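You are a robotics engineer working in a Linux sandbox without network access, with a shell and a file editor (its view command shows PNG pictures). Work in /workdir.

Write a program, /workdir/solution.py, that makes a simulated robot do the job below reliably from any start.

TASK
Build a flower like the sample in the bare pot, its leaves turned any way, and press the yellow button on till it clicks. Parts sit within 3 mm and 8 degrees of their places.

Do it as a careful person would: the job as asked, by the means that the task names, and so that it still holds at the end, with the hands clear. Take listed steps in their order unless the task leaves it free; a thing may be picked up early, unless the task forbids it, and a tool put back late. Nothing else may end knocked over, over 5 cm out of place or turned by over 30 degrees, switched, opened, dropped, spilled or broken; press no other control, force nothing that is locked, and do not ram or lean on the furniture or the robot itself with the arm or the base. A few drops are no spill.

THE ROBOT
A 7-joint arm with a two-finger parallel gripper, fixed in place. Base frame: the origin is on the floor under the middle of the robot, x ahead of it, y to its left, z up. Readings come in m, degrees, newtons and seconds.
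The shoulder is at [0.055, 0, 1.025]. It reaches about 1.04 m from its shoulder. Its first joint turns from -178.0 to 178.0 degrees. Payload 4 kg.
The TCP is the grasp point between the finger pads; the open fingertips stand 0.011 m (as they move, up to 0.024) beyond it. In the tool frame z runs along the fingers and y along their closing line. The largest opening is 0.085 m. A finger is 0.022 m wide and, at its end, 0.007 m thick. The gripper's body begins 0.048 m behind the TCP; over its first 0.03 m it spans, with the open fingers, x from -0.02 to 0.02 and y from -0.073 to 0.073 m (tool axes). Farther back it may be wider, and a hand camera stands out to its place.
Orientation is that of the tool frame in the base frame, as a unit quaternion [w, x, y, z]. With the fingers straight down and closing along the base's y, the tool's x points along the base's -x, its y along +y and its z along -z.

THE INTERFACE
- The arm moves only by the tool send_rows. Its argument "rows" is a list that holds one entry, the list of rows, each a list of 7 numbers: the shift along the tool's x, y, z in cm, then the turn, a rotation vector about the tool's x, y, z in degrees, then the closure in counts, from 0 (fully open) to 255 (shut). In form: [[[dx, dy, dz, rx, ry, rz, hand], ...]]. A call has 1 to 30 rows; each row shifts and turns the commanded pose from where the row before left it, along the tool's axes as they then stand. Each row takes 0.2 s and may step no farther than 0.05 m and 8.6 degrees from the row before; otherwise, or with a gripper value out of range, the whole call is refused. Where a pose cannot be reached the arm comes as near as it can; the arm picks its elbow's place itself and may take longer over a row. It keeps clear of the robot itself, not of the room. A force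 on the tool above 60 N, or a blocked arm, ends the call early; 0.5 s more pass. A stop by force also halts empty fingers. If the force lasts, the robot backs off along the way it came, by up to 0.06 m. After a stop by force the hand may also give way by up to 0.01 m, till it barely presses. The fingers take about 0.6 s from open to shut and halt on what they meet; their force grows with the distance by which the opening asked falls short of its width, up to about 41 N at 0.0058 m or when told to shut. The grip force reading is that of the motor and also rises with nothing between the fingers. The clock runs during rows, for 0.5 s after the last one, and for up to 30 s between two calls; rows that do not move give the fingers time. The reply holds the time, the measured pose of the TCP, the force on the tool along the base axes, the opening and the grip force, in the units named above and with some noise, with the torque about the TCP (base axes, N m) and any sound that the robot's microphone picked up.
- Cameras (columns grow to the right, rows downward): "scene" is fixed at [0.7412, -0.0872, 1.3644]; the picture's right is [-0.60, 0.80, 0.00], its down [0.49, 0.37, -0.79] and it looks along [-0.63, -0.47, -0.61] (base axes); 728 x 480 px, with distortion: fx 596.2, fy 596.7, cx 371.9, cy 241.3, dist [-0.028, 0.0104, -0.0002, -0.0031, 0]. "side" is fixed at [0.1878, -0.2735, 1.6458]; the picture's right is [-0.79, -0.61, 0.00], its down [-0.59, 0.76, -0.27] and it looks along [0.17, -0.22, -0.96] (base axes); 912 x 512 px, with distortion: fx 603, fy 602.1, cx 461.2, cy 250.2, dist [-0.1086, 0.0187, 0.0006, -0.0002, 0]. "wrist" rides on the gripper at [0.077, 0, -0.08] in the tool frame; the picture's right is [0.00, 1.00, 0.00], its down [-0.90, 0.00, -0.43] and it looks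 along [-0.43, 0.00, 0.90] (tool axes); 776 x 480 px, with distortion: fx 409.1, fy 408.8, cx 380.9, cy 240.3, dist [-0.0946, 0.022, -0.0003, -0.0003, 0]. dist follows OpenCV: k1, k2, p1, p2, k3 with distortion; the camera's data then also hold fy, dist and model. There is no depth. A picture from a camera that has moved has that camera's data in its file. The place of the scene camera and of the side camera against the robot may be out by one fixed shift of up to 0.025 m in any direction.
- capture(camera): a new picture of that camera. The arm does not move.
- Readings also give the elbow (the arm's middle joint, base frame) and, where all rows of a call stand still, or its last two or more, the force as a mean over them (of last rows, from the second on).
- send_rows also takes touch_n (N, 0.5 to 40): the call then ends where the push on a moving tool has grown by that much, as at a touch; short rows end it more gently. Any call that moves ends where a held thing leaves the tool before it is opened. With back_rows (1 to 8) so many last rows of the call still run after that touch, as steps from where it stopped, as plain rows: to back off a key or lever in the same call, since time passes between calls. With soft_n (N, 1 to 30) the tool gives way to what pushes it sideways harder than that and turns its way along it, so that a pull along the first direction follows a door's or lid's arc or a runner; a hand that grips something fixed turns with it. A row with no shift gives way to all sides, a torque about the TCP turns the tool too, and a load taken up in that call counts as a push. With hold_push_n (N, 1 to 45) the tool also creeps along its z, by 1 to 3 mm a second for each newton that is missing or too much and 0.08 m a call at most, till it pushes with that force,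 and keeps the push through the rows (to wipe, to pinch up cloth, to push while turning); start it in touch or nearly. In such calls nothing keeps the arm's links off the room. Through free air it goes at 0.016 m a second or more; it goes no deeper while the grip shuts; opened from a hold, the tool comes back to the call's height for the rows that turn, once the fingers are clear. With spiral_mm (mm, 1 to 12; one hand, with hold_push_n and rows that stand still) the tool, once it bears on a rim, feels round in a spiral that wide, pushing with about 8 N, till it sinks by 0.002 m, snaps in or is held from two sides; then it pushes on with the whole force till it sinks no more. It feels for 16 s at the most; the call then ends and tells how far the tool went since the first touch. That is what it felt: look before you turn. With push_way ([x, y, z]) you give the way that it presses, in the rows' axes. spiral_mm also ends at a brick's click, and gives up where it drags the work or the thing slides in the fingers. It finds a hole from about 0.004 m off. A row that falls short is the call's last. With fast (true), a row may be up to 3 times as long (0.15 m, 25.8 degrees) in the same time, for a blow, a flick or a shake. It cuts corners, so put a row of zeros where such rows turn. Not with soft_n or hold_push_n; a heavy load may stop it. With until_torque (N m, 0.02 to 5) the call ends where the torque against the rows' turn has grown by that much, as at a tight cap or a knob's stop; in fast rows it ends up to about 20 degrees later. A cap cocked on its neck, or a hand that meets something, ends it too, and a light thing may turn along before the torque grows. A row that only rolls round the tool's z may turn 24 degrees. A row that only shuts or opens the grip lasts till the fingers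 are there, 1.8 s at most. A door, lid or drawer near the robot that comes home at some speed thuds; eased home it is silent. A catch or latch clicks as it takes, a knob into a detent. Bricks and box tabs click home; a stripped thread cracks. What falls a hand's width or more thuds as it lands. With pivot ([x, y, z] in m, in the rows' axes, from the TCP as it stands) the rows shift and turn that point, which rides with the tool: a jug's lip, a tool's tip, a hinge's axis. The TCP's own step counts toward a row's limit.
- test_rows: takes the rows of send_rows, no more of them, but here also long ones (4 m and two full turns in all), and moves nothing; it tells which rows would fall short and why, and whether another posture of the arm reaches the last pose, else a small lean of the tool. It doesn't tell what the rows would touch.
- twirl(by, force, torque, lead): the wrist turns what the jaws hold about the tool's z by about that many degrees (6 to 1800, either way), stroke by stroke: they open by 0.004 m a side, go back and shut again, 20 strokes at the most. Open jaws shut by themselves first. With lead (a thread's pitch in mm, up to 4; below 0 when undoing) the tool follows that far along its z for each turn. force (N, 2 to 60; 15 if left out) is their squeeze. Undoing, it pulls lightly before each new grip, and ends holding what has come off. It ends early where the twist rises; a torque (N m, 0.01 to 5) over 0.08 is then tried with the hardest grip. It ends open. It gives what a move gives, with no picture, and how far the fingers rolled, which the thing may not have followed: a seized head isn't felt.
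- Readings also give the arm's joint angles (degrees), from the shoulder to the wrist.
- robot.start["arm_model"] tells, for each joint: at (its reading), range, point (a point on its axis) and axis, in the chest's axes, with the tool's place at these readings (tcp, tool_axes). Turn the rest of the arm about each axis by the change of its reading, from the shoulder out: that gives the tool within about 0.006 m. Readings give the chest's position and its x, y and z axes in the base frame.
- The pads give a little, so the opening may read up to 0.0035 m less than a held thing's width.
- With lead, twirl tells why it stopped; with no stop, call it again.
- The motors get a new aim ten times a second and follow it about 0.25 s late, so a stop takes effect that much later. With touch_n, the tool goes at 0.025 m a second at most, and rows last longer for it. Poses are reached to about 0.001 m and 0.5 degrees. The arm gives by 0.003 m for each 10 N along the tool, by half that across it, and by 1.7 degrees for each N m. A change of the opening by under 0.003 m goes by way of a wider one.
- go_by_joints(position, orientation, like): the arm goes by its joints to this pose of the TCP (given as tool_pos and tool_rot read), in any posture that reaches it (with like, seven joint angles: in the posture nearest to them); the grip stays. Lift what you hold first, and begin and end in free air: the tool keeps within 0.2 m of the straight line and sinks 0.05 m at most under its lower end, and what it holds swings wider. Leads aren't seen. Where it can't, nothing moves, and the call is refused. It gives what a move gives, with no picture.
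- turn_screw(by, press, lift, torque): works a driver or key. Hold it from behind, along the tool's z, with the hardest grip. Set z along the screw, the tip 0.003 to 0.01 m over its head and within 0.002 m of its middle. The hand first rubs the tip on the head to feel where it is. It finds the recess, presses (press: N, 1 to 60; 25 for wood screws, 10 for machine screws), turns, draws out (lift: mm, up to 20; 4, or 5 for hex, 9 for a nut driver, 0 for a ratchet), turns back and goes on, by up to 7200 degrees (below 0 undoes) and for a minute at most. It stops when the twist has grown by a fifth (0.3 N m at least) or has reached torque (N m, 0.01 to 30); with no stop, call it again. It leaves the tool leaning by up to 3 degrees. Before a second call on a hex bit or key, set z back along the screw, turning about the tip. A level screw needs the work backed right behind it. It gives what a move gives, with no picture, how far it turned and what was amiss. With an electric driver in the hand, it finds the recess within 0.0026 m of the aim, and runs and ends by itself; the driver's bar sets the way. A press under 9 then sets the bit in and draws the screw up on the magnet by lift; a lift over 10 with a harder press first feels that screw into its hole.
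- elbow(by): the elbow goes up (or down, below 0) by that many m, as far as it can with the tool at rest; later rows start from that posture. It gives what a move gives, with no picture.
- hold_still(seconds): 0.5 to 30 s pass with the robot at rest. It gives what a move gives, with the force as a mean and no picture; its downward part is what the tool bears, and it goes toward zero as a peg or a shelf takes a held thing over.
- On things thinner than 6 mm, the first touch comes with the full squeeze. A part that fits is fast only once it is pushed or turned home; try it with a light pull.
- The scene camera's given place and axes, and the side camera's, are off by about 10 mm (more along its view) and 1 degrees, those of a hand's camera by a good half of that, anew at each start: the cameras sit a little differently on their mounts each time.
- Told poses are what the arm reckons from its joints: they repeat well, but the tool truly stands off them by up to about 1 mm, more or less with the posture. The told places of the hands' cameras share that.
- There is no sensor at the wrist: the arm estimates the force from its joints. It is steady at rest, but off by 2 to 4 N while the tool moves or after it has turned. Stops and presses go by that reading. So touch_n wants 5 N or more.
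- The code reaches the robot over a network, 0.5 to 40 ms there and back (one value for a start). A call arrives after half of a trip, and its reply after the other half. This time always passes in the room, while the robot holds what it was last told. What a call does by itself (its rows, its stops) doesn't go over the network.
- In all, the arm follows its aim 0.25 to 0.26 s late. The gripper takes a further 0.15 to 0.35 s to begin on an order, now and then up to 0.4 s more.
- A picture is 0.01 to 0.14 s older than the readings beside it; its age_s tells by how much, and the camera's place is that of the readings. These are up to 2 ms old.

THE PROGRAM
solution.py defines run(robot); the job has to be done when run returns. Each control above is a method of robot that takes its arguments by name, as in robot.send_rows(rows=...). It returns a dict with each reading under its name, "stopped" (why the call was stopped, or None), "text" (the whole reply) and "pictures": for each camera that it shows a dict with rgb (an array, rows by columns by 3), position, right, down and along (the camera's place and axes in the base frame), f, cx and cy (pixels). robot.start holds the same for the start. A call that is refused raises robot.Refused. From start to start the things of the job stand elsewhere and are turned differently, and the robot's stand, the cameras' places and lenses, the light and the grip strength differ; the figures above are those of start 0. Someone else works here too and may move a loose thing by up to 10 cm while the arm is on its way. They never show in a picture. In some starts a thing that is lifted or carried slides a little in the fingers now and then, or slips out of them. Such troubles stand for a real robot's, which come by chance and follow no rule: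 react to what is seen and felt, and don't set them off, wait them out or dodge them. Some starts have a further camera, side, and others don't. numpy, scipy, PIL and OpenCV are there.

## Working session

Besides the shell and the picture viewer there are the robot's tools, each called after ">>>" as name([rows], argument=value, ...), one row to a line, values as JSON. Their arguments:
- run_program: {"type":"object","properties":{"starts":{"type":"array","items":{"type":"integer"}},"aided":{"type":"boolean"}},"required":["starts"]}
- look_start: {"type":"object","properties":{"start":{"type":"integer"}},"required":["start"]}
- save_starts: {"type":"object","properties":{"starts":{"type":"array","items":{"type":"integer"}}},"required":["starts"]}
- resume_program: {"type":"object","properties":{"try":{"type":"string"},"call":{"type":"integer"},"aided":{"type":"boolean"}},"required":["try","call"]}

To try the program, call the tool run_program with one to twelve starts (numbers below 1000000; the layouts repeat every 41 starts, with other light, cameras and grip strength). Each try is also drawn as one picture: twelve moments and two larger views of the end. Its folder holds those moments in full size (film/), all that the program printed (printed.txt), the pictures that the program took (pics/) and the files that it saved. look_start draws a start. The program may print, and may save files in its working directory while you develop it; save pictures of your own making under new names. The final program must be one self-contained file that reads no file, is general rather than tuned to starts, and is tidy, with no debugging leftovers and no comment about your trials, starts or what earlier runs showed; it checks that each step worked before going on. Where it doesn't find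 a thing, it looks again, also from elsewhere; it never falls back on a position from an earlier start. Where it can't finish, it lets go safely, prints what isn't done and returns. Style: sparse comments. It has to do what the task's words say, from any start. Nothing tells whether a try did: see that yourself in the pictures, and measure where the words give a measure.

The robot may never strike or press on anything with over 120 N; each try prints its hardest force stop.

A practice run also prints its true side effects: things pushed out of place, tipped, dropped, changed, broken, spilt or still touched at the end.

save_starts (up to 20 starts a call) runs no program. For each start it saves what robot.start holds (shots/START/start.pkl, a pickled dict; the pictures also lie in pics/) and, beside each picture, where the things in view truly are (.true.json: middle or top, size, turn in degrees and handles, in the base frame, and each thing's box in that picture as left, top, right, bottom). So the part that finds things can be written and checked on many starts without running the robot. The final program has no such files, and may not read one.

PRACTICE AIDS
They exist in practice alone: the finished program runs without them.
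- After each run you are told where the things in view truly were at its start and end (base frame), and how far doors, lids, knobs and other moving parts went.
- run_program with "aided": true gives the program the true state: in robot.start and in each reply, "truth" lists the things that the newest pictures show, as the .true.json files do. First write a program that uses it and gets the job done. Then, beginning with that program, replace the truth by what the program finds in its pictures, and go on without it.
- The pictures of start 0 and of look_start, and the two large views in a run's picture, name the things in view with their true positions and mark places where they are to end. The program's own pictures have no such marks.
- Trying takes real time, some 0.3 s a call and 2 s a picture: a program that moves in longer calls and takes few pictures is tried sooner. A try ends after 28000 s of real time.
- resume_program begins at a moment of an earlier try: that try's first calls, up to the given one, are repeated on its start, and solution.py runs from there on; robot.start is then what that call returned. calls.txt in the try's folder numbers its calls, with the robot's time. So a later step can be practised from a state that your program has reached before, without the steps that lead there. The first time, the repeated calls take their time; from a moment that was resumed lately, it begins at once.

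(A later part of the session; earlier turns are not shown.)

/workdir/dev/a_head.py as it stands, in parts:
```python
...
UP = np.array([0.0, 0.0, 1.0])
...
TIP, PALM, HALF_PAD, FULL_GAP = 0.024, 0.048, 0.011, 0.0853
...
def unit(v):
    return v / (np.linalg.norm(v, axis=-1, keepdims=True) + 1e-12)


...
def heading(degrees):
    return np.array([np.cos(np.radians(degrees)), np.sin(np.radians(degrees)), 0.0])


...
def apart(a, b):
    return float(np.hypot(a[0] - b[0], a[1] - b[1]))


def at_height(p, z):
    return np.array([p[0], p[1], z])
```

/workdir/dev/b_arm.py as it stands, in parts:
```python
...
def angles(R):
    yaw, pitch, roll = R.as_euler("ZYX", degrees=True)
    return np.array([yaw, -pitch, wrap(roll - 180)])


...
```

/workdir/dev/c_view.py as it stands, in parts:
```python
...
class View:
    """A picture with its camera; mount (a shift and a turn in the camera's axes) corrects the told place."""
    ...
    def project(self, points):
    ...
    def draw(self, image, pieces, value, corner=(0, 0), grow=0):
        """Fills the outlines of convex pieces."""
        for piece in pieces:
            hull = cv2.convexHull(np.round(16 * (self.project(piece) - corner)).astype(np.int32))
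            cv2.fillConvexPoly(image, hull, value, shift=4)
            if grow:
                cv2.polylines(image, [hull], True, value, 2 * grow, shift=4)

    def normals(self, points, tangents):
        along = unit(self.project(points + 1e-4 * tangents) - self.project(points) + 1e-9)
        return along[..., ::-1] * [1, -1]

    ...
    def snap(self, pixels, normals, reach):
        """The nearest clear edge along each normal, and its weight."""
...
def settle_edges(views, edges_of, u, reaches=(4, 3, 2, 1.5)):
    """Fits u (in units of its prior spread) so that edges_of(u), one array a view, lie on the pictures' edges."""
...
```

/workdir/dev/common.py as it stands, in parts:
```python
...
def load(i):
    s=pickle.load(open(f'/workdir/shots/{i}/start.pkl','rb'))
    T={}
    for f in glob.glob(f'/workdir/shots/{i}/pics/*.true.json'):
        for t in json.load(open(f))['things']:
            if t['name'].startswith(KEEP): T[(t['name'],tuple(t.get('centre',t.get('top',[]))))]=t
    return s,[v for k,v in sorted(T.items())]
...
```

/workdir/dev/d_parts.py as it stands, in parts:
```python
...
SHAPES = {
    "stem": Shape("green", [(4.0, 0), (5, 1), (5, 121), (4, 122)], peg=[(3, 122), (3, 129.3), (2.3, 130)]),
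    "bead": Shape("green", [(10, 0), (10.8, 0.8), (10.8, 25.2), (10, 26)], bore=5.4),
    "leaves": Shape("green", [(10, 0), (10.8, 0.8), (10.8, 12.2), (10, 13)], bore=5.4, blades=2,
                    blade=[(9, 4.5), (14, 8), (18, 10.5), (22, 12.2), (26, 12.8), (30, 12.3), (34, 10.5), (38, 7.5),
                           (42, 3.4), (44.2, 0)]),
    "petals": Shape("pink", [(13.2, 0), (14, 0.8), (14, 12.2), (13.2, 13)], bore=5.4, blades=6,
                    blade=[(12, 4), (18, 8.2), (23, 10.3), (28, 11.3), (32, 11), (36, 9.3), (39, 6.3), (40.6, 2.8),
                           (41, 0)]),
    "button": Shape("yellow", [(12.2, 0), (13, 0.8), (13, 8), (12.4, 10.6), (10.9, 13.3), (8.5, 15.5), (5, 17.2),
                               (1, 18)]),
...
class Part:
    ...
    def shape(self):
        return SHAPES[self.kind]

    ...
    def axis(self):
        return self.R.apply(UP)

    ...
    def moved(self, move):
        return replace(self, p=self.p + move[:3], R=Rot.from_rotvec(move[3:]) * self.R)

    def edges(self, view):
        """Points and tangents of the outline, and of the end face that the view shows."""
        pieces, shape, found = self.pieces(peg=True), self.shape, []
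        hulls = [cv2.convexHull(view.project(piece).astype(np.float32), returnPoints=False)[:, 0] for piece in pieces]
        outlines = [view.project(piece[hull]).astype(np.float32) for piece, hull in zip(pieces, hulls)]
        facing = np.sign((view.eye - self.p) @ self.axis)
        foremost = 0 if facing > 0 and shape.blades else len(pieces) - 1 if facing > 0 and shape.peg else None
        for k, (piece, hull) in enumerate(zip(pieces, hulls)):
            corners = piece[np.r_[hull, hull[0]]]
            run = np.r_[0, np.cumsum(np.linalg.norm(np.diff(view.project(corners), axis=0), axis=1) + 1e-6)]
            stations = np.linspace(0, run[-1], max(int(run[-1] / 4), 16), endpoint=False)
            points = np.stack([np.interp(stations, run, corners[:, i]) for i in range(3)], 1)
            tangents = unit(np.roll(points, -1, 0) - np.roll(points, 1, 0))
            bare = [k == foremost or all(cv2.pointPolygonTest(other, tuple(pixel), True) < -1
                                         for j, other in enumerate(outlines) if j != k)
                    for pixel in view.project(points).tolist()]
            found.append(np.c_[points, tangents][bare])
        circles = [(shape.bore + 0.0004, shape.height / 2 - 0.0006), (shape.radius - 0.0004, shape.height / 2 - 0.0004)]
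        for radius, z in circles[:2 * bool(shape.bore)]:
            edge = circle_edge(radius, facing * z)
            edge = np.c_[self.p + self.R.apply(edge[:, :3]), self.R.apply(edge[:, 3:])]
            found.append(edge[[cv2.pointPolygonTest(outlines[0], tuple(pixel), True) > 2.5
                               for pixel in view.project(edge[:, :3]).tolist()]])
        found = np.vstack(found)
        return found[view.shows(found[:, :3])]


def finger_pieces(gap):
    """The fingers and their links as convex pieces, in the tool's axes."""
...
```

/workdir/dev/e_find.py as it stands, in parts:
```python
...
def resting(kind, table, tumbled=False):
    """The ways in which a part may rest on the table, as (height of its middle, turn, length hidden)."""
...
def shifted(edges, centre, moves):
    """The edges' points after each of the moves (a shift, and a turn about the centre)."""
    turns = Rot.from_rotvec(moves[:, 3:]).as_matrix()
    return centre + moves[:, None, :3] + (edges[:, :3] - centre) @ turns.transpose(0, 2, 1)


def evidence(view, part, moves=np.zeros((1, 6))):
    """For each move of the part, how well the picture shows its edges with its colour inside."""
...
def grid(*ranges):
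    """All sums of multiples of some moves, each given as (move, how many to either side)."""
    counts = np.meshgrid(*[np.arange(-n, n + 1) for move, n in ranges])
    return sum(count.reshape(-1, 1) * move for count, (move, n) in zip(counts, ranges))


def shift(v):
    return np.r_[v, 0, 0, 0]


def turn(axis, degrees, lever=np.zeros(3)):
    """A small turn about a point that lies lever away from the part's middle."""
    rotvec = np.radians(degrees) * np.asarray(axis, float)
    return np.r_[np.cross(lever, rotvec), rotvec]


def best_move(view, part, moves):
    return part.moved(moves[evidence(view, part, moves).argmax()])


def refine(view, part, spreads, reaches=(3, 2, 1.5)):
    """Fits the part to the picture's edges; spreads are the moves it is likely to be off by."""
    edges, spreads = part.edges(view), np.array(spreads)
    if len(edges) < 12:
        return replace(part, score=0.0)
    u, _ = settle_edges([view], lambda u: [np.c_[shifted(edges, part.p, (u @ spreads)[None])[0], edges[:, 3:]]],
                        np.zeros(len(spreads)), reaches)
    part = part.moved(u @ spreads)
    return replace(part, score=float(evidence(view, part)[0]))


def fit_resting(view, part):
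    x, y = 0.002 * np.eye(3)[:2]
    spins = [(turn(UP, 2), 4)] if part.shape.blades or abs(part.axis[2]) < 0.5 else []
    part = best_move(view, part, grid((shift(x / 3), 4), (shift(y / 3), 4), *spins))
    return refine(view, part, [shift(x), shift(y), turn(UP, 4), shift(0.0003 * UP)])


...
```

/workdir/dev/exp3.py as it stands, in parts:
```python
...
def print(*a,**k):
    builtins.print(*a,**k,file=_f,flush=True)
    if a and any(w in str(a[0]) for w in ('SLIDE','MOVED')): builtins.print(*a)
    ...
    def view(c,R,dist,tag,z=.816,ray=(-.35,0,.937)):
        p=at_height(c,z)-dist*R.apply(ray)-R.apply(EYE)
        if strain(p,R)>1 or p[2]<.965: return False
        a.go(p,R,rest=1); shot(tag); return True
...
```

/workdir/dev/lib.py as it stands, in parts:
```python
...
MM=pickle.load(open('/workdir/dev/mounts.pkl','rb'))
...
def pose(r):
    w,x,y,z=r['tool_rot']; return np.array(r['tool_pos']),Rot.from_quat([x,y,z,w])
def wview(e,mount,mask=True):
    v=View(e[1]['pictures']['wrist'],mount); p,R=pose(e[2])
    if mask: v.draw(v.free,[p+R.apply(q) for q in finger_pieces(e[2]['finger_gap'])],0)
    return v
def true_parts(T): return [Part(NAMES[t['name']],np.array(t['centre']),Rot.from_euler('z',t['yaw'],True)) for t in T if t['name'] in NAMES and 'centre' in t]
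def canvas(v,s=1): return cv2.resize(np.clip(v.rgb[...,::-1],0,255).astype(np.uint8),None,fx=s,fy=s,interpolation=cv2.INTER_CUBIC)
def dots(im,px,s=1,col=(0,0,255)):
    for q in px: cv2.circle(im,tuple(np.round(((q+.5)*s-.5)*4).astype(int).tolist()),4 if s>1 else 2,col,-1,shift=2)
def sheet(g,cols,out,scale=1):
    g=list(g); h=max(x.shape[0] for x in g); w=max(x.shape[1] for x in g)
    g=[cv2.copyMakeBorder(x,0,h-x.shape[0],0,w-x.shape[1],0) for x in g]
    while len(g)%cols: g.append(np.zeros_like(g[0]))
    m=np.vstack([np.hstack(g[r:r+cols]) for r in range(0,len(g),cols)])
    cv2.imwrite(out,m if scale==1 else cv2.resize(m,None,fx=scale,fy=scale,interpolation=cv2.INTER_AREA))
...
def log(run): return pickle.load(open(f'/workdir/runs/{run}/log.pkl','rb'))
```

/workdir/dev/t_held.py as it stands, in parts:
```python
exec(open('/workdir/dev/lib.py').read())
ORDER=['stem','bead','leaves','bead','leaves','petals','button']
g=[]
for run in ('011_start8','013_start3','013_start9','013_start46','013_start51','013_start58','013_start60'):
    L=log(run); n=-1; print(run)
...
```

View /workdir/view/a.png

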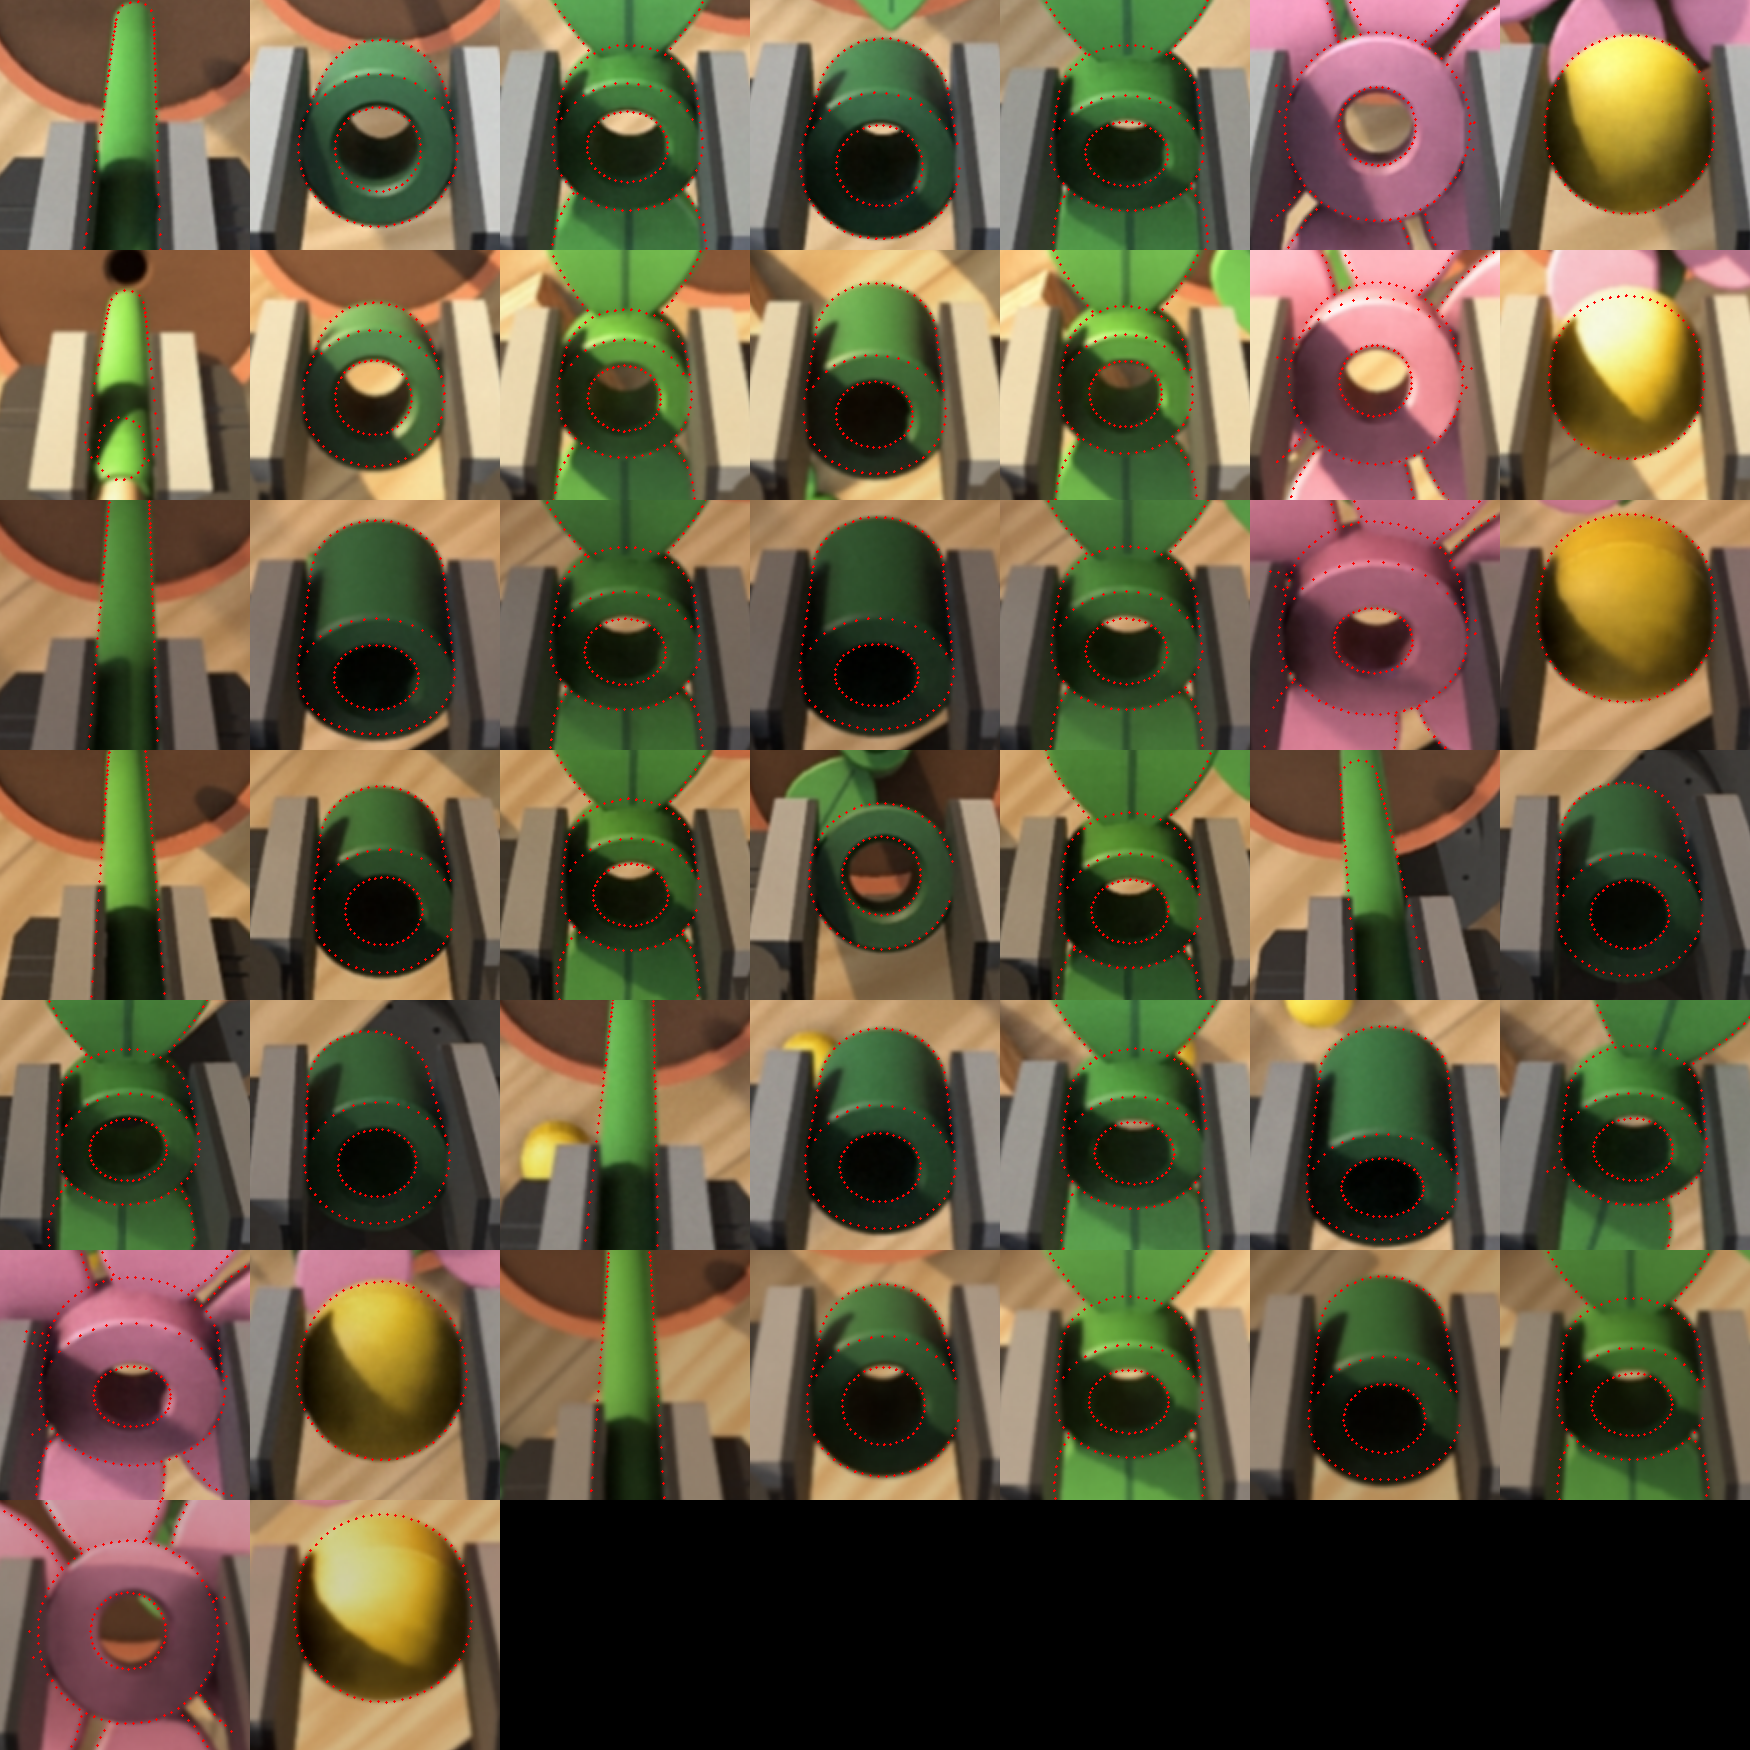

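```bash
cd /workdir; cat > dev/mkheld.py <<'E'
exec(open('/workdir/dev/lib.py').read())
ORDER=['stem','bead','leaves','bead','leaves','petals','button']; out=[]
for run in ('011_start8','013_start3','013_start9','013_start46','013_start51','013_start58','013_start60'):
    L=log(run); n=-1
    for k,e in enumerate(L):
        if e[0]=='shut':
            n+=1; kind=ORDER[n]; p,R=pose(e[2])
            v=wview(L[k-1],MM[run][:6]); T=[t for t in true_parts(L[k-1][1]['truth']) if t.kind==kind]; t=min(T,key=lambda t:apart(t.p,p))
            z,_,sunk=resting(kind,.76+MM[run][8]-.816)[0]; gs=replace(t,p=at_height(t.p,z),sunk=sunk)
            f=fit_resting(v,gs); q=R.inv().apply(f.p-p); q[1]=0; Q=R.inv()*f.R
            t0=R.inv().apply(t.p-p)
        if e[0] in('shut','held','beside') and e[2]['finger_gap']>.005:
            p,R=pose(e[2]); t=min([t for t in true_parts(e[1]['truth']) if t.kind==kind],key=lambda t:np.linalg.norm(t.p-p))
            out.append((run,e[0],kind,e[1]['pictures']['wrist'],p,R,e[2]['finger_gap'],q,Q,R.inv().apply(t.p-p)-t0))
pickle.dump(out,open('dev/held.pkl','wb'))
E
python dev/mkheld.py; cat > dev/t_res.py <<'E'
exec(open('/workdir/dev/lib.py').read())
D={}
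for run,tag,kind,pic,p,R,gap,q,Q,sl in pickle.load(open('dev/held.pkl','rb')):
    if np.abs(sl).max()>.002: continue
    v=View(pic,MM[run][:6]); v.draw(v.free,[p+R.apply(c) for c in finger_pieces(gap+.004)],0)
    x,y,z=R.as_matrix().T; part=Part(kind,p+R.apply(q),R*Q)
    part=refine(v,part,[shift(.0008*x),shift(.0001*z),shift(.0005*y),turn(x,.2),turn(part.axis,5)],(4,3,2))
    E=part.edges(v); px=v.project(E[:,:3]); n=v.normals(E[:,:3],E[:,3:]); t,w=v.snap(px,n,3)
    loc=part.R.inv().apply(E[:,:3]-part.foot)*1e3; r=np.hypot(loc[:,0],loc[:,1]); mm=np.linalg.norm(E[:,:3]-v.eye,axis=1)/v.focus[0]*1e3
    off=((t-px)*n).sum(1)*mm; H=part.shape.height*1e3; Rr=part.shape.radius*1e3
    side=(E[:,:3]-part.p-np.outer((E[:,:3]-part.p)@part.axis,part.axis)); sx=unit(side)@x
    for i in np.flatnonzero(w>.5):
        if r[i]>Rr+.5:
            ang=np.degrees(np.arctan2(loc[i,1],loc[i,0])); per=360/part.shape.blades; xx=r[i]*np.cos(np.radians((ang+per/2)%per-per/2)); key='blade x%02d'%(xx//4*4); o=off[i]
        else:
            circ=part.shape.bore and (abs(loc[i,2]-(H-.6))<.01 or abs(loc[i,2]-(H-.4))<.01)
            where='near' if sx[i]>.6 else 'far' if sx[i]<-.6 else 'side'
            if circ:
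                key=('bore ' if r[i]<7 else 'crease ')+where; cpx=v.project(part.foot+part.axis*H/1e3); o=off[i]*np.sign((px[i]-cpx)@n[i])
            else:
                key='sil '+('peg ' if r[i]<3.2 and kind=='stem' else 'low ' if loc[i,2]<1.2 else 'top ' if loc[i,2]>H-1.2 else 'z%03d '%(loc[i,2]//(30 if kind=='stem' else 4 if kind=='button' else 99)))+where; o=off[i]
        D.setdefault((kind,key),[]).append(o)
for k in sorted(D):
    if len(D[k])>15: print(*k,len(D[k]),np.round(np.percentile(D[k],[25,50,75]),2))
E
python dev/t_res.py
```

```text
bead bore far 468 [-0.58 -0.47 -0.11]
bead bore near 475 [-0.11 -0.01  0.11]
bead bore side 692 [-0.53 -0.25  0.01]
bead crease near 437 [-0.42 -0.15  0.27]
bead crease side 102 [-0.26 -0.12  0.05]
bead sil low near 555 [-0.06  0.05  0.18]
bead sil low side 281 [-0.16  0.02  0.19]
bead sil top far 687 [-0.02  0.07  0.16]
bead sil top near 42 [-0.2  -0.03  0.27]
bead sil top side 589 [-0.34 -0.08  0.13]
bead sil z000 side 638 [-0.36 -0.13  0.1 ]
button sil low near 255 [0.07 0.16 0.29]
button sil low side 113 [-0.18 -0.04  0.1 ]
button sil z000 side 24 [-0.28 -0.23 -0.03]
button sil z001 side 132 [-0.45 -0.31 -0.1 ]
button sil z002 far 153 [0.01 0.11 0.23]
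button sil z002 side 215 [-0.38 -0.09  0.06]
button sil z003 far 99 [0.01 0.11 0.28]
leaves blade x08 84 [-0.49 -0.34 -0.18]
leaves blade x12 302 [-0.18 -0.02  0.1 ]
leaves blade x16 409 [-0.02  0.17  0.32]
leaves blade x20 425 [-0.34  0.12  0.34]
leaves blade x24 442 [-0.34  0.14  0.31]
leaves blade x28 474 [-0.1   0.04  0.17]
leaves blade x32 488 [-0.22 -0.09  0.01]
leaves blade x36 562 [-0.25 -0.14 -0.04]
leaves blade x40 713 [-0.19 -0.05  0.09]
leaves blade x44 43 [-0.26 -0.18 -0.01]
leaves bore far 404 [-0.6   0.31  0.58]
leaves bore near 420 [0.1  0.32 0.47]
leaves bore side 617 [-0.57 -0.28  0.26]
leaves crease near 390 [-0.08  0.01  0.31]
leaves crease side 137 [-0.09  0.04  0.46]
leaves sil low near 315 [-0.13  0.42  0.58]
leaves sil low side 282 [-0.22  0.04  0.33]
leaves sil top far 498 [-0.37 -0.19 -0.06]
leaves sil top side 432 [-0.58 -0.22  0.15]
leaves sil z000 side 364 [-0.29 -0.11  0.03]
petals blade x12 150 [-0.13  0.12  0.44]
petals blade x16 315 [-0.1   0.16  0.46]
petals blade x20 339 [-0.12  0.11  0.38]
petals blade x24 349 [-0.23 -0.    0.33]
petals blade x28 366 [-0.35 -0.09  0.19]
petals blade x32 372 [-0.34 -0.08  0.21]
petals blade x36 618 [-0.41 -0.14  0.07]
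petals blade x40 397 [-0.6  -0.34 -0.11]
petals bore far 163 [-0.38 -0.13  0.12]
petals bore near 148 [-0.11  0.19  0.53]
petals bore side 280 [-0.48 -0.13  0.21]
petals crease near 92 [0.07 0.33 0.62]
petals crease side 25 [0.01 0.25 0.45]
petals sil low near 163 [-0.6  -0.32  0.01]
petals sil low side 87 [-0.35 -0.07  0.44]
petals sil top far 214 [-0.81 -0.43 -0.15]
petals sil top near 49 [-0.45 -0.25 -0.07]
petals sil top side 328 [-0.61 -0.33 -0.1 ]
petals sil z000 side 82 [-0.51 -0.25  0.07]
stem sil low near 62 [-1.2  -0.58 -0.29]
stem sil low side 46 [-0.58 -0.35 -0.18]
stem sil peg far 81 [-0.62 -0.34 -0.01]
stem sil peg near 98 [-0.15  0.04  0.23]
stem sil peg side 354 [-0.2  -0.05  0.11]
stem sil z000 side 394 [-0.2  -0.09  0.01]
stem sil z001 side 446 [-0.25 -0.12  0.03]
stem sil z002 side 455 [-0.34 -0.12  0.22]
stem sil z003 side 435 [-0.39 -0.04  0.26]
stem sil z004 far 26 [-0.47  0.02  0.42]
stem sil z004 side 135 [-0.43 -0.12  0.1 ]
```

```bash
cd /workdir; python - <<'E'
s=open('dev/d_parts.py').read()
s=s.replace('[(4.0, 0), (5, 1), (5, 121), (4, 122)], peg=[(3, 122), (3, 129.3), (2.3, 130)]','[(3.4, 0), (4.9, 1.5), (4.9, 121), (4, 122)], peg=[(3, 122), (3, 129), (2, 130)]')
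s=s.replace('[(10, 0), (10.8, 0.8), (10.8, 25.2), (10, 26)]','[(10, 0), (10.7, 0.7), (10.7, 25.3), (10, 26)]')
s=s.replace('[(10, 0), (10.8, 0.8), (10.8, 12.2), (10, 13)]','[(10.7, 0), (10.7, 12.3), (10, 13)]')
s=s.replace('[(13.2, 0), (14, 0.8), (14, 12.2), (13.2, 13)]','[(13.7, 0), (13.7, 12.3), (13, 13)]')
s=s.replace('(36, 9.3), (39, 6.3), (40.6, 2.8),\n                           (41, 0)]','(36, 9.1), (38.9, 6.1), (40.3, 2.8),\n                           (40.7, 0)]')
s=s.replace('[(12.2, 0), (13, 0.8), (13, 8), (12.4, 10.6)','[(12.4, 0), (12.8, 0.4), (12.8, 8), (12.3, 10.6)')
s=s.replace("(shape.bore + 0.0004, shape.height / 2 - 0.0006), (shape.radius - 0.0004, shape.height / 2 - 0.0004)","(shape.bore + 0.0002, shape.height / 2 - 0.0008), (shape.radius - 0.0003, shape.height / 2 - 0.0003)")
open('dev/d_parts.py','w').write(s)
s=open('dev/e_find.py').read()
s=s[:s.index('def refine(')]+'''def refine(view, part, spreads, start=None, reaches=(3, 2, 1.5)):
    """Fits the part to the picture's edges, from start on; spreads are the moves it is likely to be off by."""
    start, spreads = start or part, np.array(spreads)
    edges = start.edges(view)
    if len(edges) < 12:
        return replace(part, score=0.0)
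    first = np.linalg.lstsq(spreads.T, np.r_[start.p - part.p, (start.R * part.R.inv()).as_rotvec()], rcond=None)[0]
    swell = 0.0002 * unit(np.cross(edges[:, 3:], edges[:, :3] - view.eye))

    def edges_of(u):
        return [np.c_[shifted(edges, start.p, (u[None, 1:] - first) @ spreads)[0] + u[0] * swell, edges[:, 3:]]]

    u, _ = settle_edges([view], edges_of, np.r_[0, first], reaches)
    part = start.moved((u[1:] - first) @ spreads)
    return replace(part, score=float(evidence(view, part)[0]))


def fit_resting(view, part):
    x, y = 0.002 * np.eye(3)[:2]
    spins = [(turn(UP, 2), 4)] if part.shape.blades or abs(part.axis[2]) < 0.5 else []
    part = best_move(view, part, grid((shift(x / 3), 4), (shift(y / 3), 4), *spins))
    return refine(view, part, [shift(x), shift(y), turn(UP, 4), shift(0.0003 * UP)])


def fit_held(view, part, tcp, R):
    """The part as it lies between the pads, which leave it free to slide and swivel on their faces."""
    x, y, z = R.as_matrix().T
    grip = tcp + TIP * z - part.p
    ray = unit(tcp + TIP * z - view.eye)
    stiff = [shift(0.0006 * y), turn(x, 0.3, grip), turn(part.axis, 8)]
    tilt = 3.0 if part.shape.bore else 1.5
    slid = part
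    for step in (1.0, 0.4):
        sideways = shift(0.0008 * step * np.cross(y, ray))
        slid = best_move(view, slid, grid((sideways, 12), (shift(0.003 * step * ray), 1), (turn(y, tilt * step / 2, grip), 6)))
        slid = best_move(view, slid, grid((turn(slid.axis, 3 * step), 6), (shift(0.0004 * step * y), 2)))
    for _ in range(2):
        slid = refine(view, part, [shift(0.002 * x), shift(0.002 * z), turn(y, tilt, grip)] + stiff, slid)
    still = refine(view, part, [shift(0.0008 * x), shift(0.0004 * z), turn(y, 0.4, grip)] + stiff, slid, (2, 1.5))
    return still, slid
'''
open('dev/e_find.py','w').write(s)
E
cat > dev/t_held2.py <<'E'
exec(open('/workdir/dev/lib.py').read())
rng=np.random.default_rng(0); D={}
for run,tag,kind,pic,p,R,gap,q,Q,sl in pickle.load(open('dev/held.pkl','rb')):
    if tag!='beside': continue
    v=View(pic,MM[run][:6]); v.draw(v.free,[p+R.apply(c) for c in finger_pieces(gap+.004)],0)
    x,y,z=R.as_matrix().T; nom=Part(kind,p+R.apply(q),R*Q); h=heading(angles(R)[0])
    def d(x,nom=nom): 
        w=x.foot-nom.foot; return np.array([w@h*1e3,w@np.cross(UP,h)*1e3,w[2]*1e3,np.degrees(np.cross(nom.axis,x.axis)@y),x.score])
    a,b=fit_held(v,nom,p,R); f=lambda w:'%4.1f %4.1f %4.1f t%4.1f s%.2f'%tuple(w)
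    o=[]
    for k in range(3):
        an=rng.uniform(0,6.28); m=shift(.004*(np.cos(an)*x+np.sin(an)*z))+turn(y,rng.normal()*2.5,p+TIP*z-nom.p)
        c,e=fit_held(v,nom.moved(m),p,R); o.append('%4.1f/%4.1f %.2f'%(d(e)[0],d(e)[3],e.score-c.score))
    D.setdefault(kind,[]).append('%-6s p%2.0f | %s | %s | %s %s'%(kind,angles(R)[1],f(d(a)),f(d(b)),' '.join(o),np.round(sl*1e3) if np.abs(sl).max()>.002 else ''))
for k in D: print('\n'.join(sorted(D[k])))
E
time python dev/t_held2.py
```

```text
stem   p 0 |  0.8 -0.2 -0.3 t-0.2 s0.82 | -1.2 -0.1 -2.8 t-1.9 s0.88 | -3.1/-3.8 0.04  0.1/-0.8 -0.01  6.8/ 2.2 0.04 
stem   p 0 | -0.3 -0.5 -0.0 t-0.2 s0.78 | -2.4 -0.6 -5.8 t-4.4 s0.86 | -2.2/-4.7 0.10 -1.3/-5.0 0.07 -3.1/-3.8 0.13 
stem   p 0 | -0.7  0.9 -0.0 t-0.3 s0.85 | -2.5  0.9 -4.4 t-3.6 s0.93 | -1.4/-3.9 0.16 -0.2/-1.8 0.14 -3.7/-4.1 0.14 
stem   p-0 | -0.3 -0.5 -0.0 t-0.2 s0.79 | -2.3 -0.5 -4.8 t-4.2 s0.89 | -1.4/-6.0 0.06 -2.5/-4.2 0.09 -0.9/-3.6 0.01 
stem   p-0 | -0.5 -0.9 -0.1 t-0.3 s0.81 | -2.4 -0.9 -4.4 t-4.4 s0.89 | -0.2/-2.4 0.02 -2.5/-4.1 0.11 -2.3/-4.1 0.12 
stem   p10 |  0.2 -0.7 -0.1 t-0.1 s0.83 | -2.4 -0.5 -4.0 t-4.1 s0.92 | -2.2/-4.0 0.07 -1.9/-4.4 0.19 -0.9/-2.6 0.12 
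stem   p20 | -0.3  0.4 -0.0 t-0.2 s0.70 | -0.8  0.3 -2.1 t-3.3 s0.87 | -0.7/-1.8 0.02 -1.4/-2.6 0.14  7.5/ 2.6 0.05 
bead   p 0 |  0.7 -0.2 -0.1 t-0.0 s0.85 |  0.4 -0.1 -0.5 t 0.1 s0.89 |  0.7/ 0.4 0.40 -0.1/ 0.8 0.13 -0.1/ 0.6 0.17 
bead   p 0 | -0.8 -0.9  0.2 t 0.1 s0.87 | -1.0 -0.9 -0.2 t 0.3 s0.88 | -0.5/-0.9 0.04 -1.5/ 0.6 0.06 -0.7/-0.1 0.16 
bead   p-0 |  0.2 -0.0 -0.1 t-0.0 s0.87 | -0.2 -0.0 -0.6 t-0.0 s0.88 |  0.1/ 0.6 0.32 -0.1/ 0.7 0.15  0.4/-1.4 0.01 
bead   p10 |  0.1 -0.8 -0.2 t-0.1 s0.87 | -0.4 -0.8 -1.3 t 0.4 s0.94 | -0.7/ 0.5 0.03 -0.6/ 0.5 0.07 -0.6/ 0.6 -0.01 
bead   p10 |  0.2 -0.9 -0.4 t-0.2 s0.67 | -0.6 -1.0 -1.8 t 0.4 s0.73 | -0.7/ 0.2 0.06  0.4/-2.2 0.12  0.3/-1.3 0.23 
bead   p10 |  0.3  0.2 -0.0 t 0.0 s0.73 | -0.1  0.2 -1.1 t 0.8 s0.76 | -0.5/ 0.8 0.11  0.2/ 0.3 -0.03 -0.4/ 1.0 0.02 
bead   p10 |  0.3  0.7 -0.1 t 0.0 s0.83 |  0.1  0.7 -0.6 t 0.3 s0.85 |  1.1/-1.5 0.12  0.4/-0.1 0.12  1.0/-1.7 0.01 
bead   p10 | -0.0 -0.8 -0.1 t 0.0 s0.86 | -0.2 -0.8 -0.7 t 0.3 s0.89 |  0.8/-1.8 0.09 -0.6/ 0.6 -0.05  0.5/-1.7 0.17 
bead   p10 | -0.1  0.3 -0.2 t-0.1 s0.86 | -0.4  0.3 -0.9 t 0.2 s0.87 | -0.5/ 0.2 -0.02  0.7/-2.2 0.05 -0.6/ 0.7 0.09 
bead   p20 |  0.4 -1.0 -0.2 t-0.1 s0.78 |  0.1 -1.0 -1.0 t-0.2 s0.82 |  0.4/-0.8 0.14  0.4/-0.4 0.34 -0.2/ 0.2 0.06 
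bead   p20 | -0.5 -0.7  0.0 t 0.1 s1.00 | -0.5 -0.7  0.2 t 0.2 s0.99 | -0.6/ 0.4 0.07 -0.4/ 0.2 0.16 -0.4/ 0.1 0.17 
bead   p26 |  0.5 -0.5  0.2 t 0.0 s1.02 |  0.5 -0.5  0.4 t 0.1 s1.02 |  0.5/ 0.1 0.14  0.5/-0.0 0.11  0.9/-0.2 0.10 
bead   p26 | -0.6  0.3 -0.1 t 0.1 s0.93 | -0.5  0.3  0.1 t 0.2 s0.92 | -0.5/ 0.2 0.10 -0.1/-0.5 0.06  0.1/-0.1 0.11 
bead   p32 |  1.0 -0.5  0.4 t-0.1 s1.00 |  0.7 -0.6  0.6 t-0.8 s1.02 |  0.6/-0.6 -0.00  1.7/ 1.1 -0.03 -3.0/-9.4 -0.03 
leaves p 0 | -0.1 -1.0 -0.4 t-0.0 s0.87 | -1.2 -1.0 -2.1 t-0.8 s0.88 | -1.2/-0.9 0.16 -1.0/-0.7 0.10 -1.2/-0.7 0.16 
leaves p 0 | -0.5 -0.2 -0.2 t-0.3 s0.91 | -1.0 -0.2 -0.8 t-0.8 s0.91 | -1.0/-0.7 0.03 -0.9/-0.7 0.00 -0.9/-0.7 0.10 
leaves p 0 | -0.7 -0.4 -0.2 t 0.2 s0.87 | -2.0 -0.5 -2.3 t-0.5 s0.92 | -2.0/-0.5 0.01 -2.1/-0.5 0.12 -2.2/-0.7 0.14 
leaves p 0 | -0.9 -0.7 -0.1 t 0.1 s0.84 | -2.6 -0.7 -2.7 t-0.6 s0.89 | -1.7/-0.4 0.20 -1.8/-0.4 0.13 -2.0/-0.7 0.00 
leaves p 0 | -2.4 -0.5  0.3 t-0.4 s0.96 | -2.7 -0.5 -0.0 t-1.3 s0.97 | -2.6/-1.2 0.00 -2.7/-1.3 0.03 -2.9/-1.4 0.09 [ 0.  0. -4.]
leaves p-0 |  0.0 -0.6 -0.3 t-0.0 s0.95 | -1.3 -0.7 -2.4 t-1.0 s0.97 | -0.7/-0.6 0.17 -1.6/-1.2 0.21 -0.6/-0.6 0.23 
leaves p-0 | -0.3 -0.0 -0.3 t-0.2 s0.93 | -0.9 -0.0 -1.3 t-0.8 s0.94 | -0.8/-0.7 0.07 -0.9/-0.7 0.11 -0.8/-0.7 0.21 
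leaves p-0 | -0.4  0.0 -0.5 t 0.2 s0.91 | -1.5 -0.1 -2.3 t-0.5 s0.93 | -1.3/-0.4 0.22 -1.7/-0.6 0.12 -1.7/-0.6 0.09 
leaves p-0 | -0.6  0.1 -0.3 t-0.0 s0.94 | -1.5  0.1 -1.7 t-0.6 s0.95 | -1.5/-0.6 0.12 -1.4/-0.5 0.29 -1.6/-0.7 0.12 
leaves p-0 | -0.7 -1.2 -0.2 t 0.0 s0.92 | -1.9 -1.1 -2.2 t-0.8 s0.94 | -3.0/-1.5 0.18 -1.8/-0.7 0.12 -1.8/-0.7 0.04 
leaves p10 | -0.1 -0.3 -0.3 t-0.1 s1.00 | -0.4 -0.3 -0.9 t-0.4 s0.99 | -0.2/-0.3 0.13 -0.3/-0.4 0.27 -0.3/-0.3 0.14 
leaves p10 | -0.7  0.3 -0.3 t 0.0 s0.87 | -1.5  0.3 -2.2 t-0.9 s0.90 | -1.6/-0.9 0.13 -3.2/-2.2 0.12 -1.5/-0.7 0.16 
leaves p10 | -1.1  0.3 -0.3 t-0.1 s0.87 | -1.8  0.4 -1.9 t-1.0 s0.90 | -3.3/-2.0 0.02 -3.1/-1.8 0.05 -3.3/-2.0 -0.02 
petals p 0 |  0.7  0.5 -0.6 t-0.4 s0.83 |  0.1  0.3 -1.5 t-1.3 s0.85 |  0.2/-1.2 0.15  0.2/-1.3 0.04  0.2/-1.2 0.16 
petals p-0 |  0.7 -0.6 -0.9 t-0.0 s0.87 | -0.3 -0.6 -2.3 t-0.6 s0.84 | -0.4/-0.6 0.04 -0.3/-0.6 -0.02 -0.3/-0.6 -0.02 
petals p20 |  0.5  0.1 -0.2 t-0.1 s0.82 |  0.3  0.1 -0.9 t-0.6 s0.81 |  0.2/-0.7 -0.01  0.3/-0.5 0.02  0.3/-0.7 0.09 
petals p32 |  0.5 -0.3 -0.1 t-0.1 s0.91 |  0.4 -0.3 -0.3 t-0.3 s0.90 |  0.4/-0.2 0.03  0.4/-0.3 0.05  0.4/-0.2 -0.01 
petals p38 | -0.3 -0.3 -0.8 t 0.2 s0.89 | -0.3 -0.3 -2.4 t 1.4 s0.90 | -0.3/ 1.3 0.05 -0.3/ 1.6 0.01 -0.3/ 1.5 0.17 
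button p-0 |  0.5 -0.9 -0.1 t-0.0 s0.99 |  0.8 -0.9  0.3 t-0.3 s0.99 |  1.8/ 1.5 0.19  2.0/-1.7 0.19  2.0/-2.0 0.18 
button p-0 |  0.6 -0.0 -0.0 t-0.0 s1.07 |  1.1  0.0  0.7 t-0.4 s1.07 |  0.0/ 2.4 0.16  2.2/ 1.7 -0.03 -0.1/-3.6 0.17 
button p20 | -0.2 -0.6  0.0 t 0.0 s1.08 |  0.0 -0.6  0.7 t 0.0 s1.04 |  0.7/-2.0 0.05  0.7/-0.5 0.01  0.7/-0.0 0.01 
button p20 | -0.4  0.1  0.0 t 0.0 s0.94 | -0.1  0.1  0.9 t 0.1 s0.91 |  0.6/ 2.2 -0.03  0.7/ 5.0 0.12 -0.8/-1.2 0.04 
button p32 |  0.1 -0.5  0.1 t 0.0 s1.18 |  0.2 -0.5  0.7 t 0.3 s1.17 | -0.0/ 0.4 0.01  0.7/ 3.5 0.01  0.3/ 4.1 0.02 
real	0m19.741s
user	0m19.784s
sys	0m0.674s
```

```bash
cd /workdir; cat > dev/t_held3.py <<'E'
exec(open('/workdir/dev/lib.py').read())
g=[]
for run,tag,kind,pic,p,R,gap,q,Q,sl in pickle.load(open('dev/held.pkl','rb')):
    if tag!='beside' or kind not in sys.argv[1:] or run not in('011_start8','013_start9','013_start3') or np.abs(sl).max()>.002: continue
    v=View(pic,MM[run][:6]); v.draw(v.free,[p+R.apply(c) for c in finger_pieces(gap+.004)],0)
    x,y,z=R.as_matrix().T; nom=Part(kind,p+R.apply(q),R*Q)
    a=refine(v,nom,[shift(.0005*x),shift(.0001*z),shift(.0005*y),turn(x,.2),turn(nom.axis,5)])
    v.rgb=255*(pic['rgb']/255.)**.6; im=canvas(v,4); dots(im,v.project(a.edges(v)[:,:3]),4); c=v.project(nom.p)*4; y0=int(v.project(a.edges(v)[:,:3])[:,1].min()*4-20); g.append(im[y0:y0+1000,int(c[0])-(110 if kind=='stem' else 180):int(c[0])+(110 if kind=='stem' else 180)])
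sheet(g[:6],6,'view/a.png')
E
python dev/t_held3.py stem leaves
```

```text
(no output)
```

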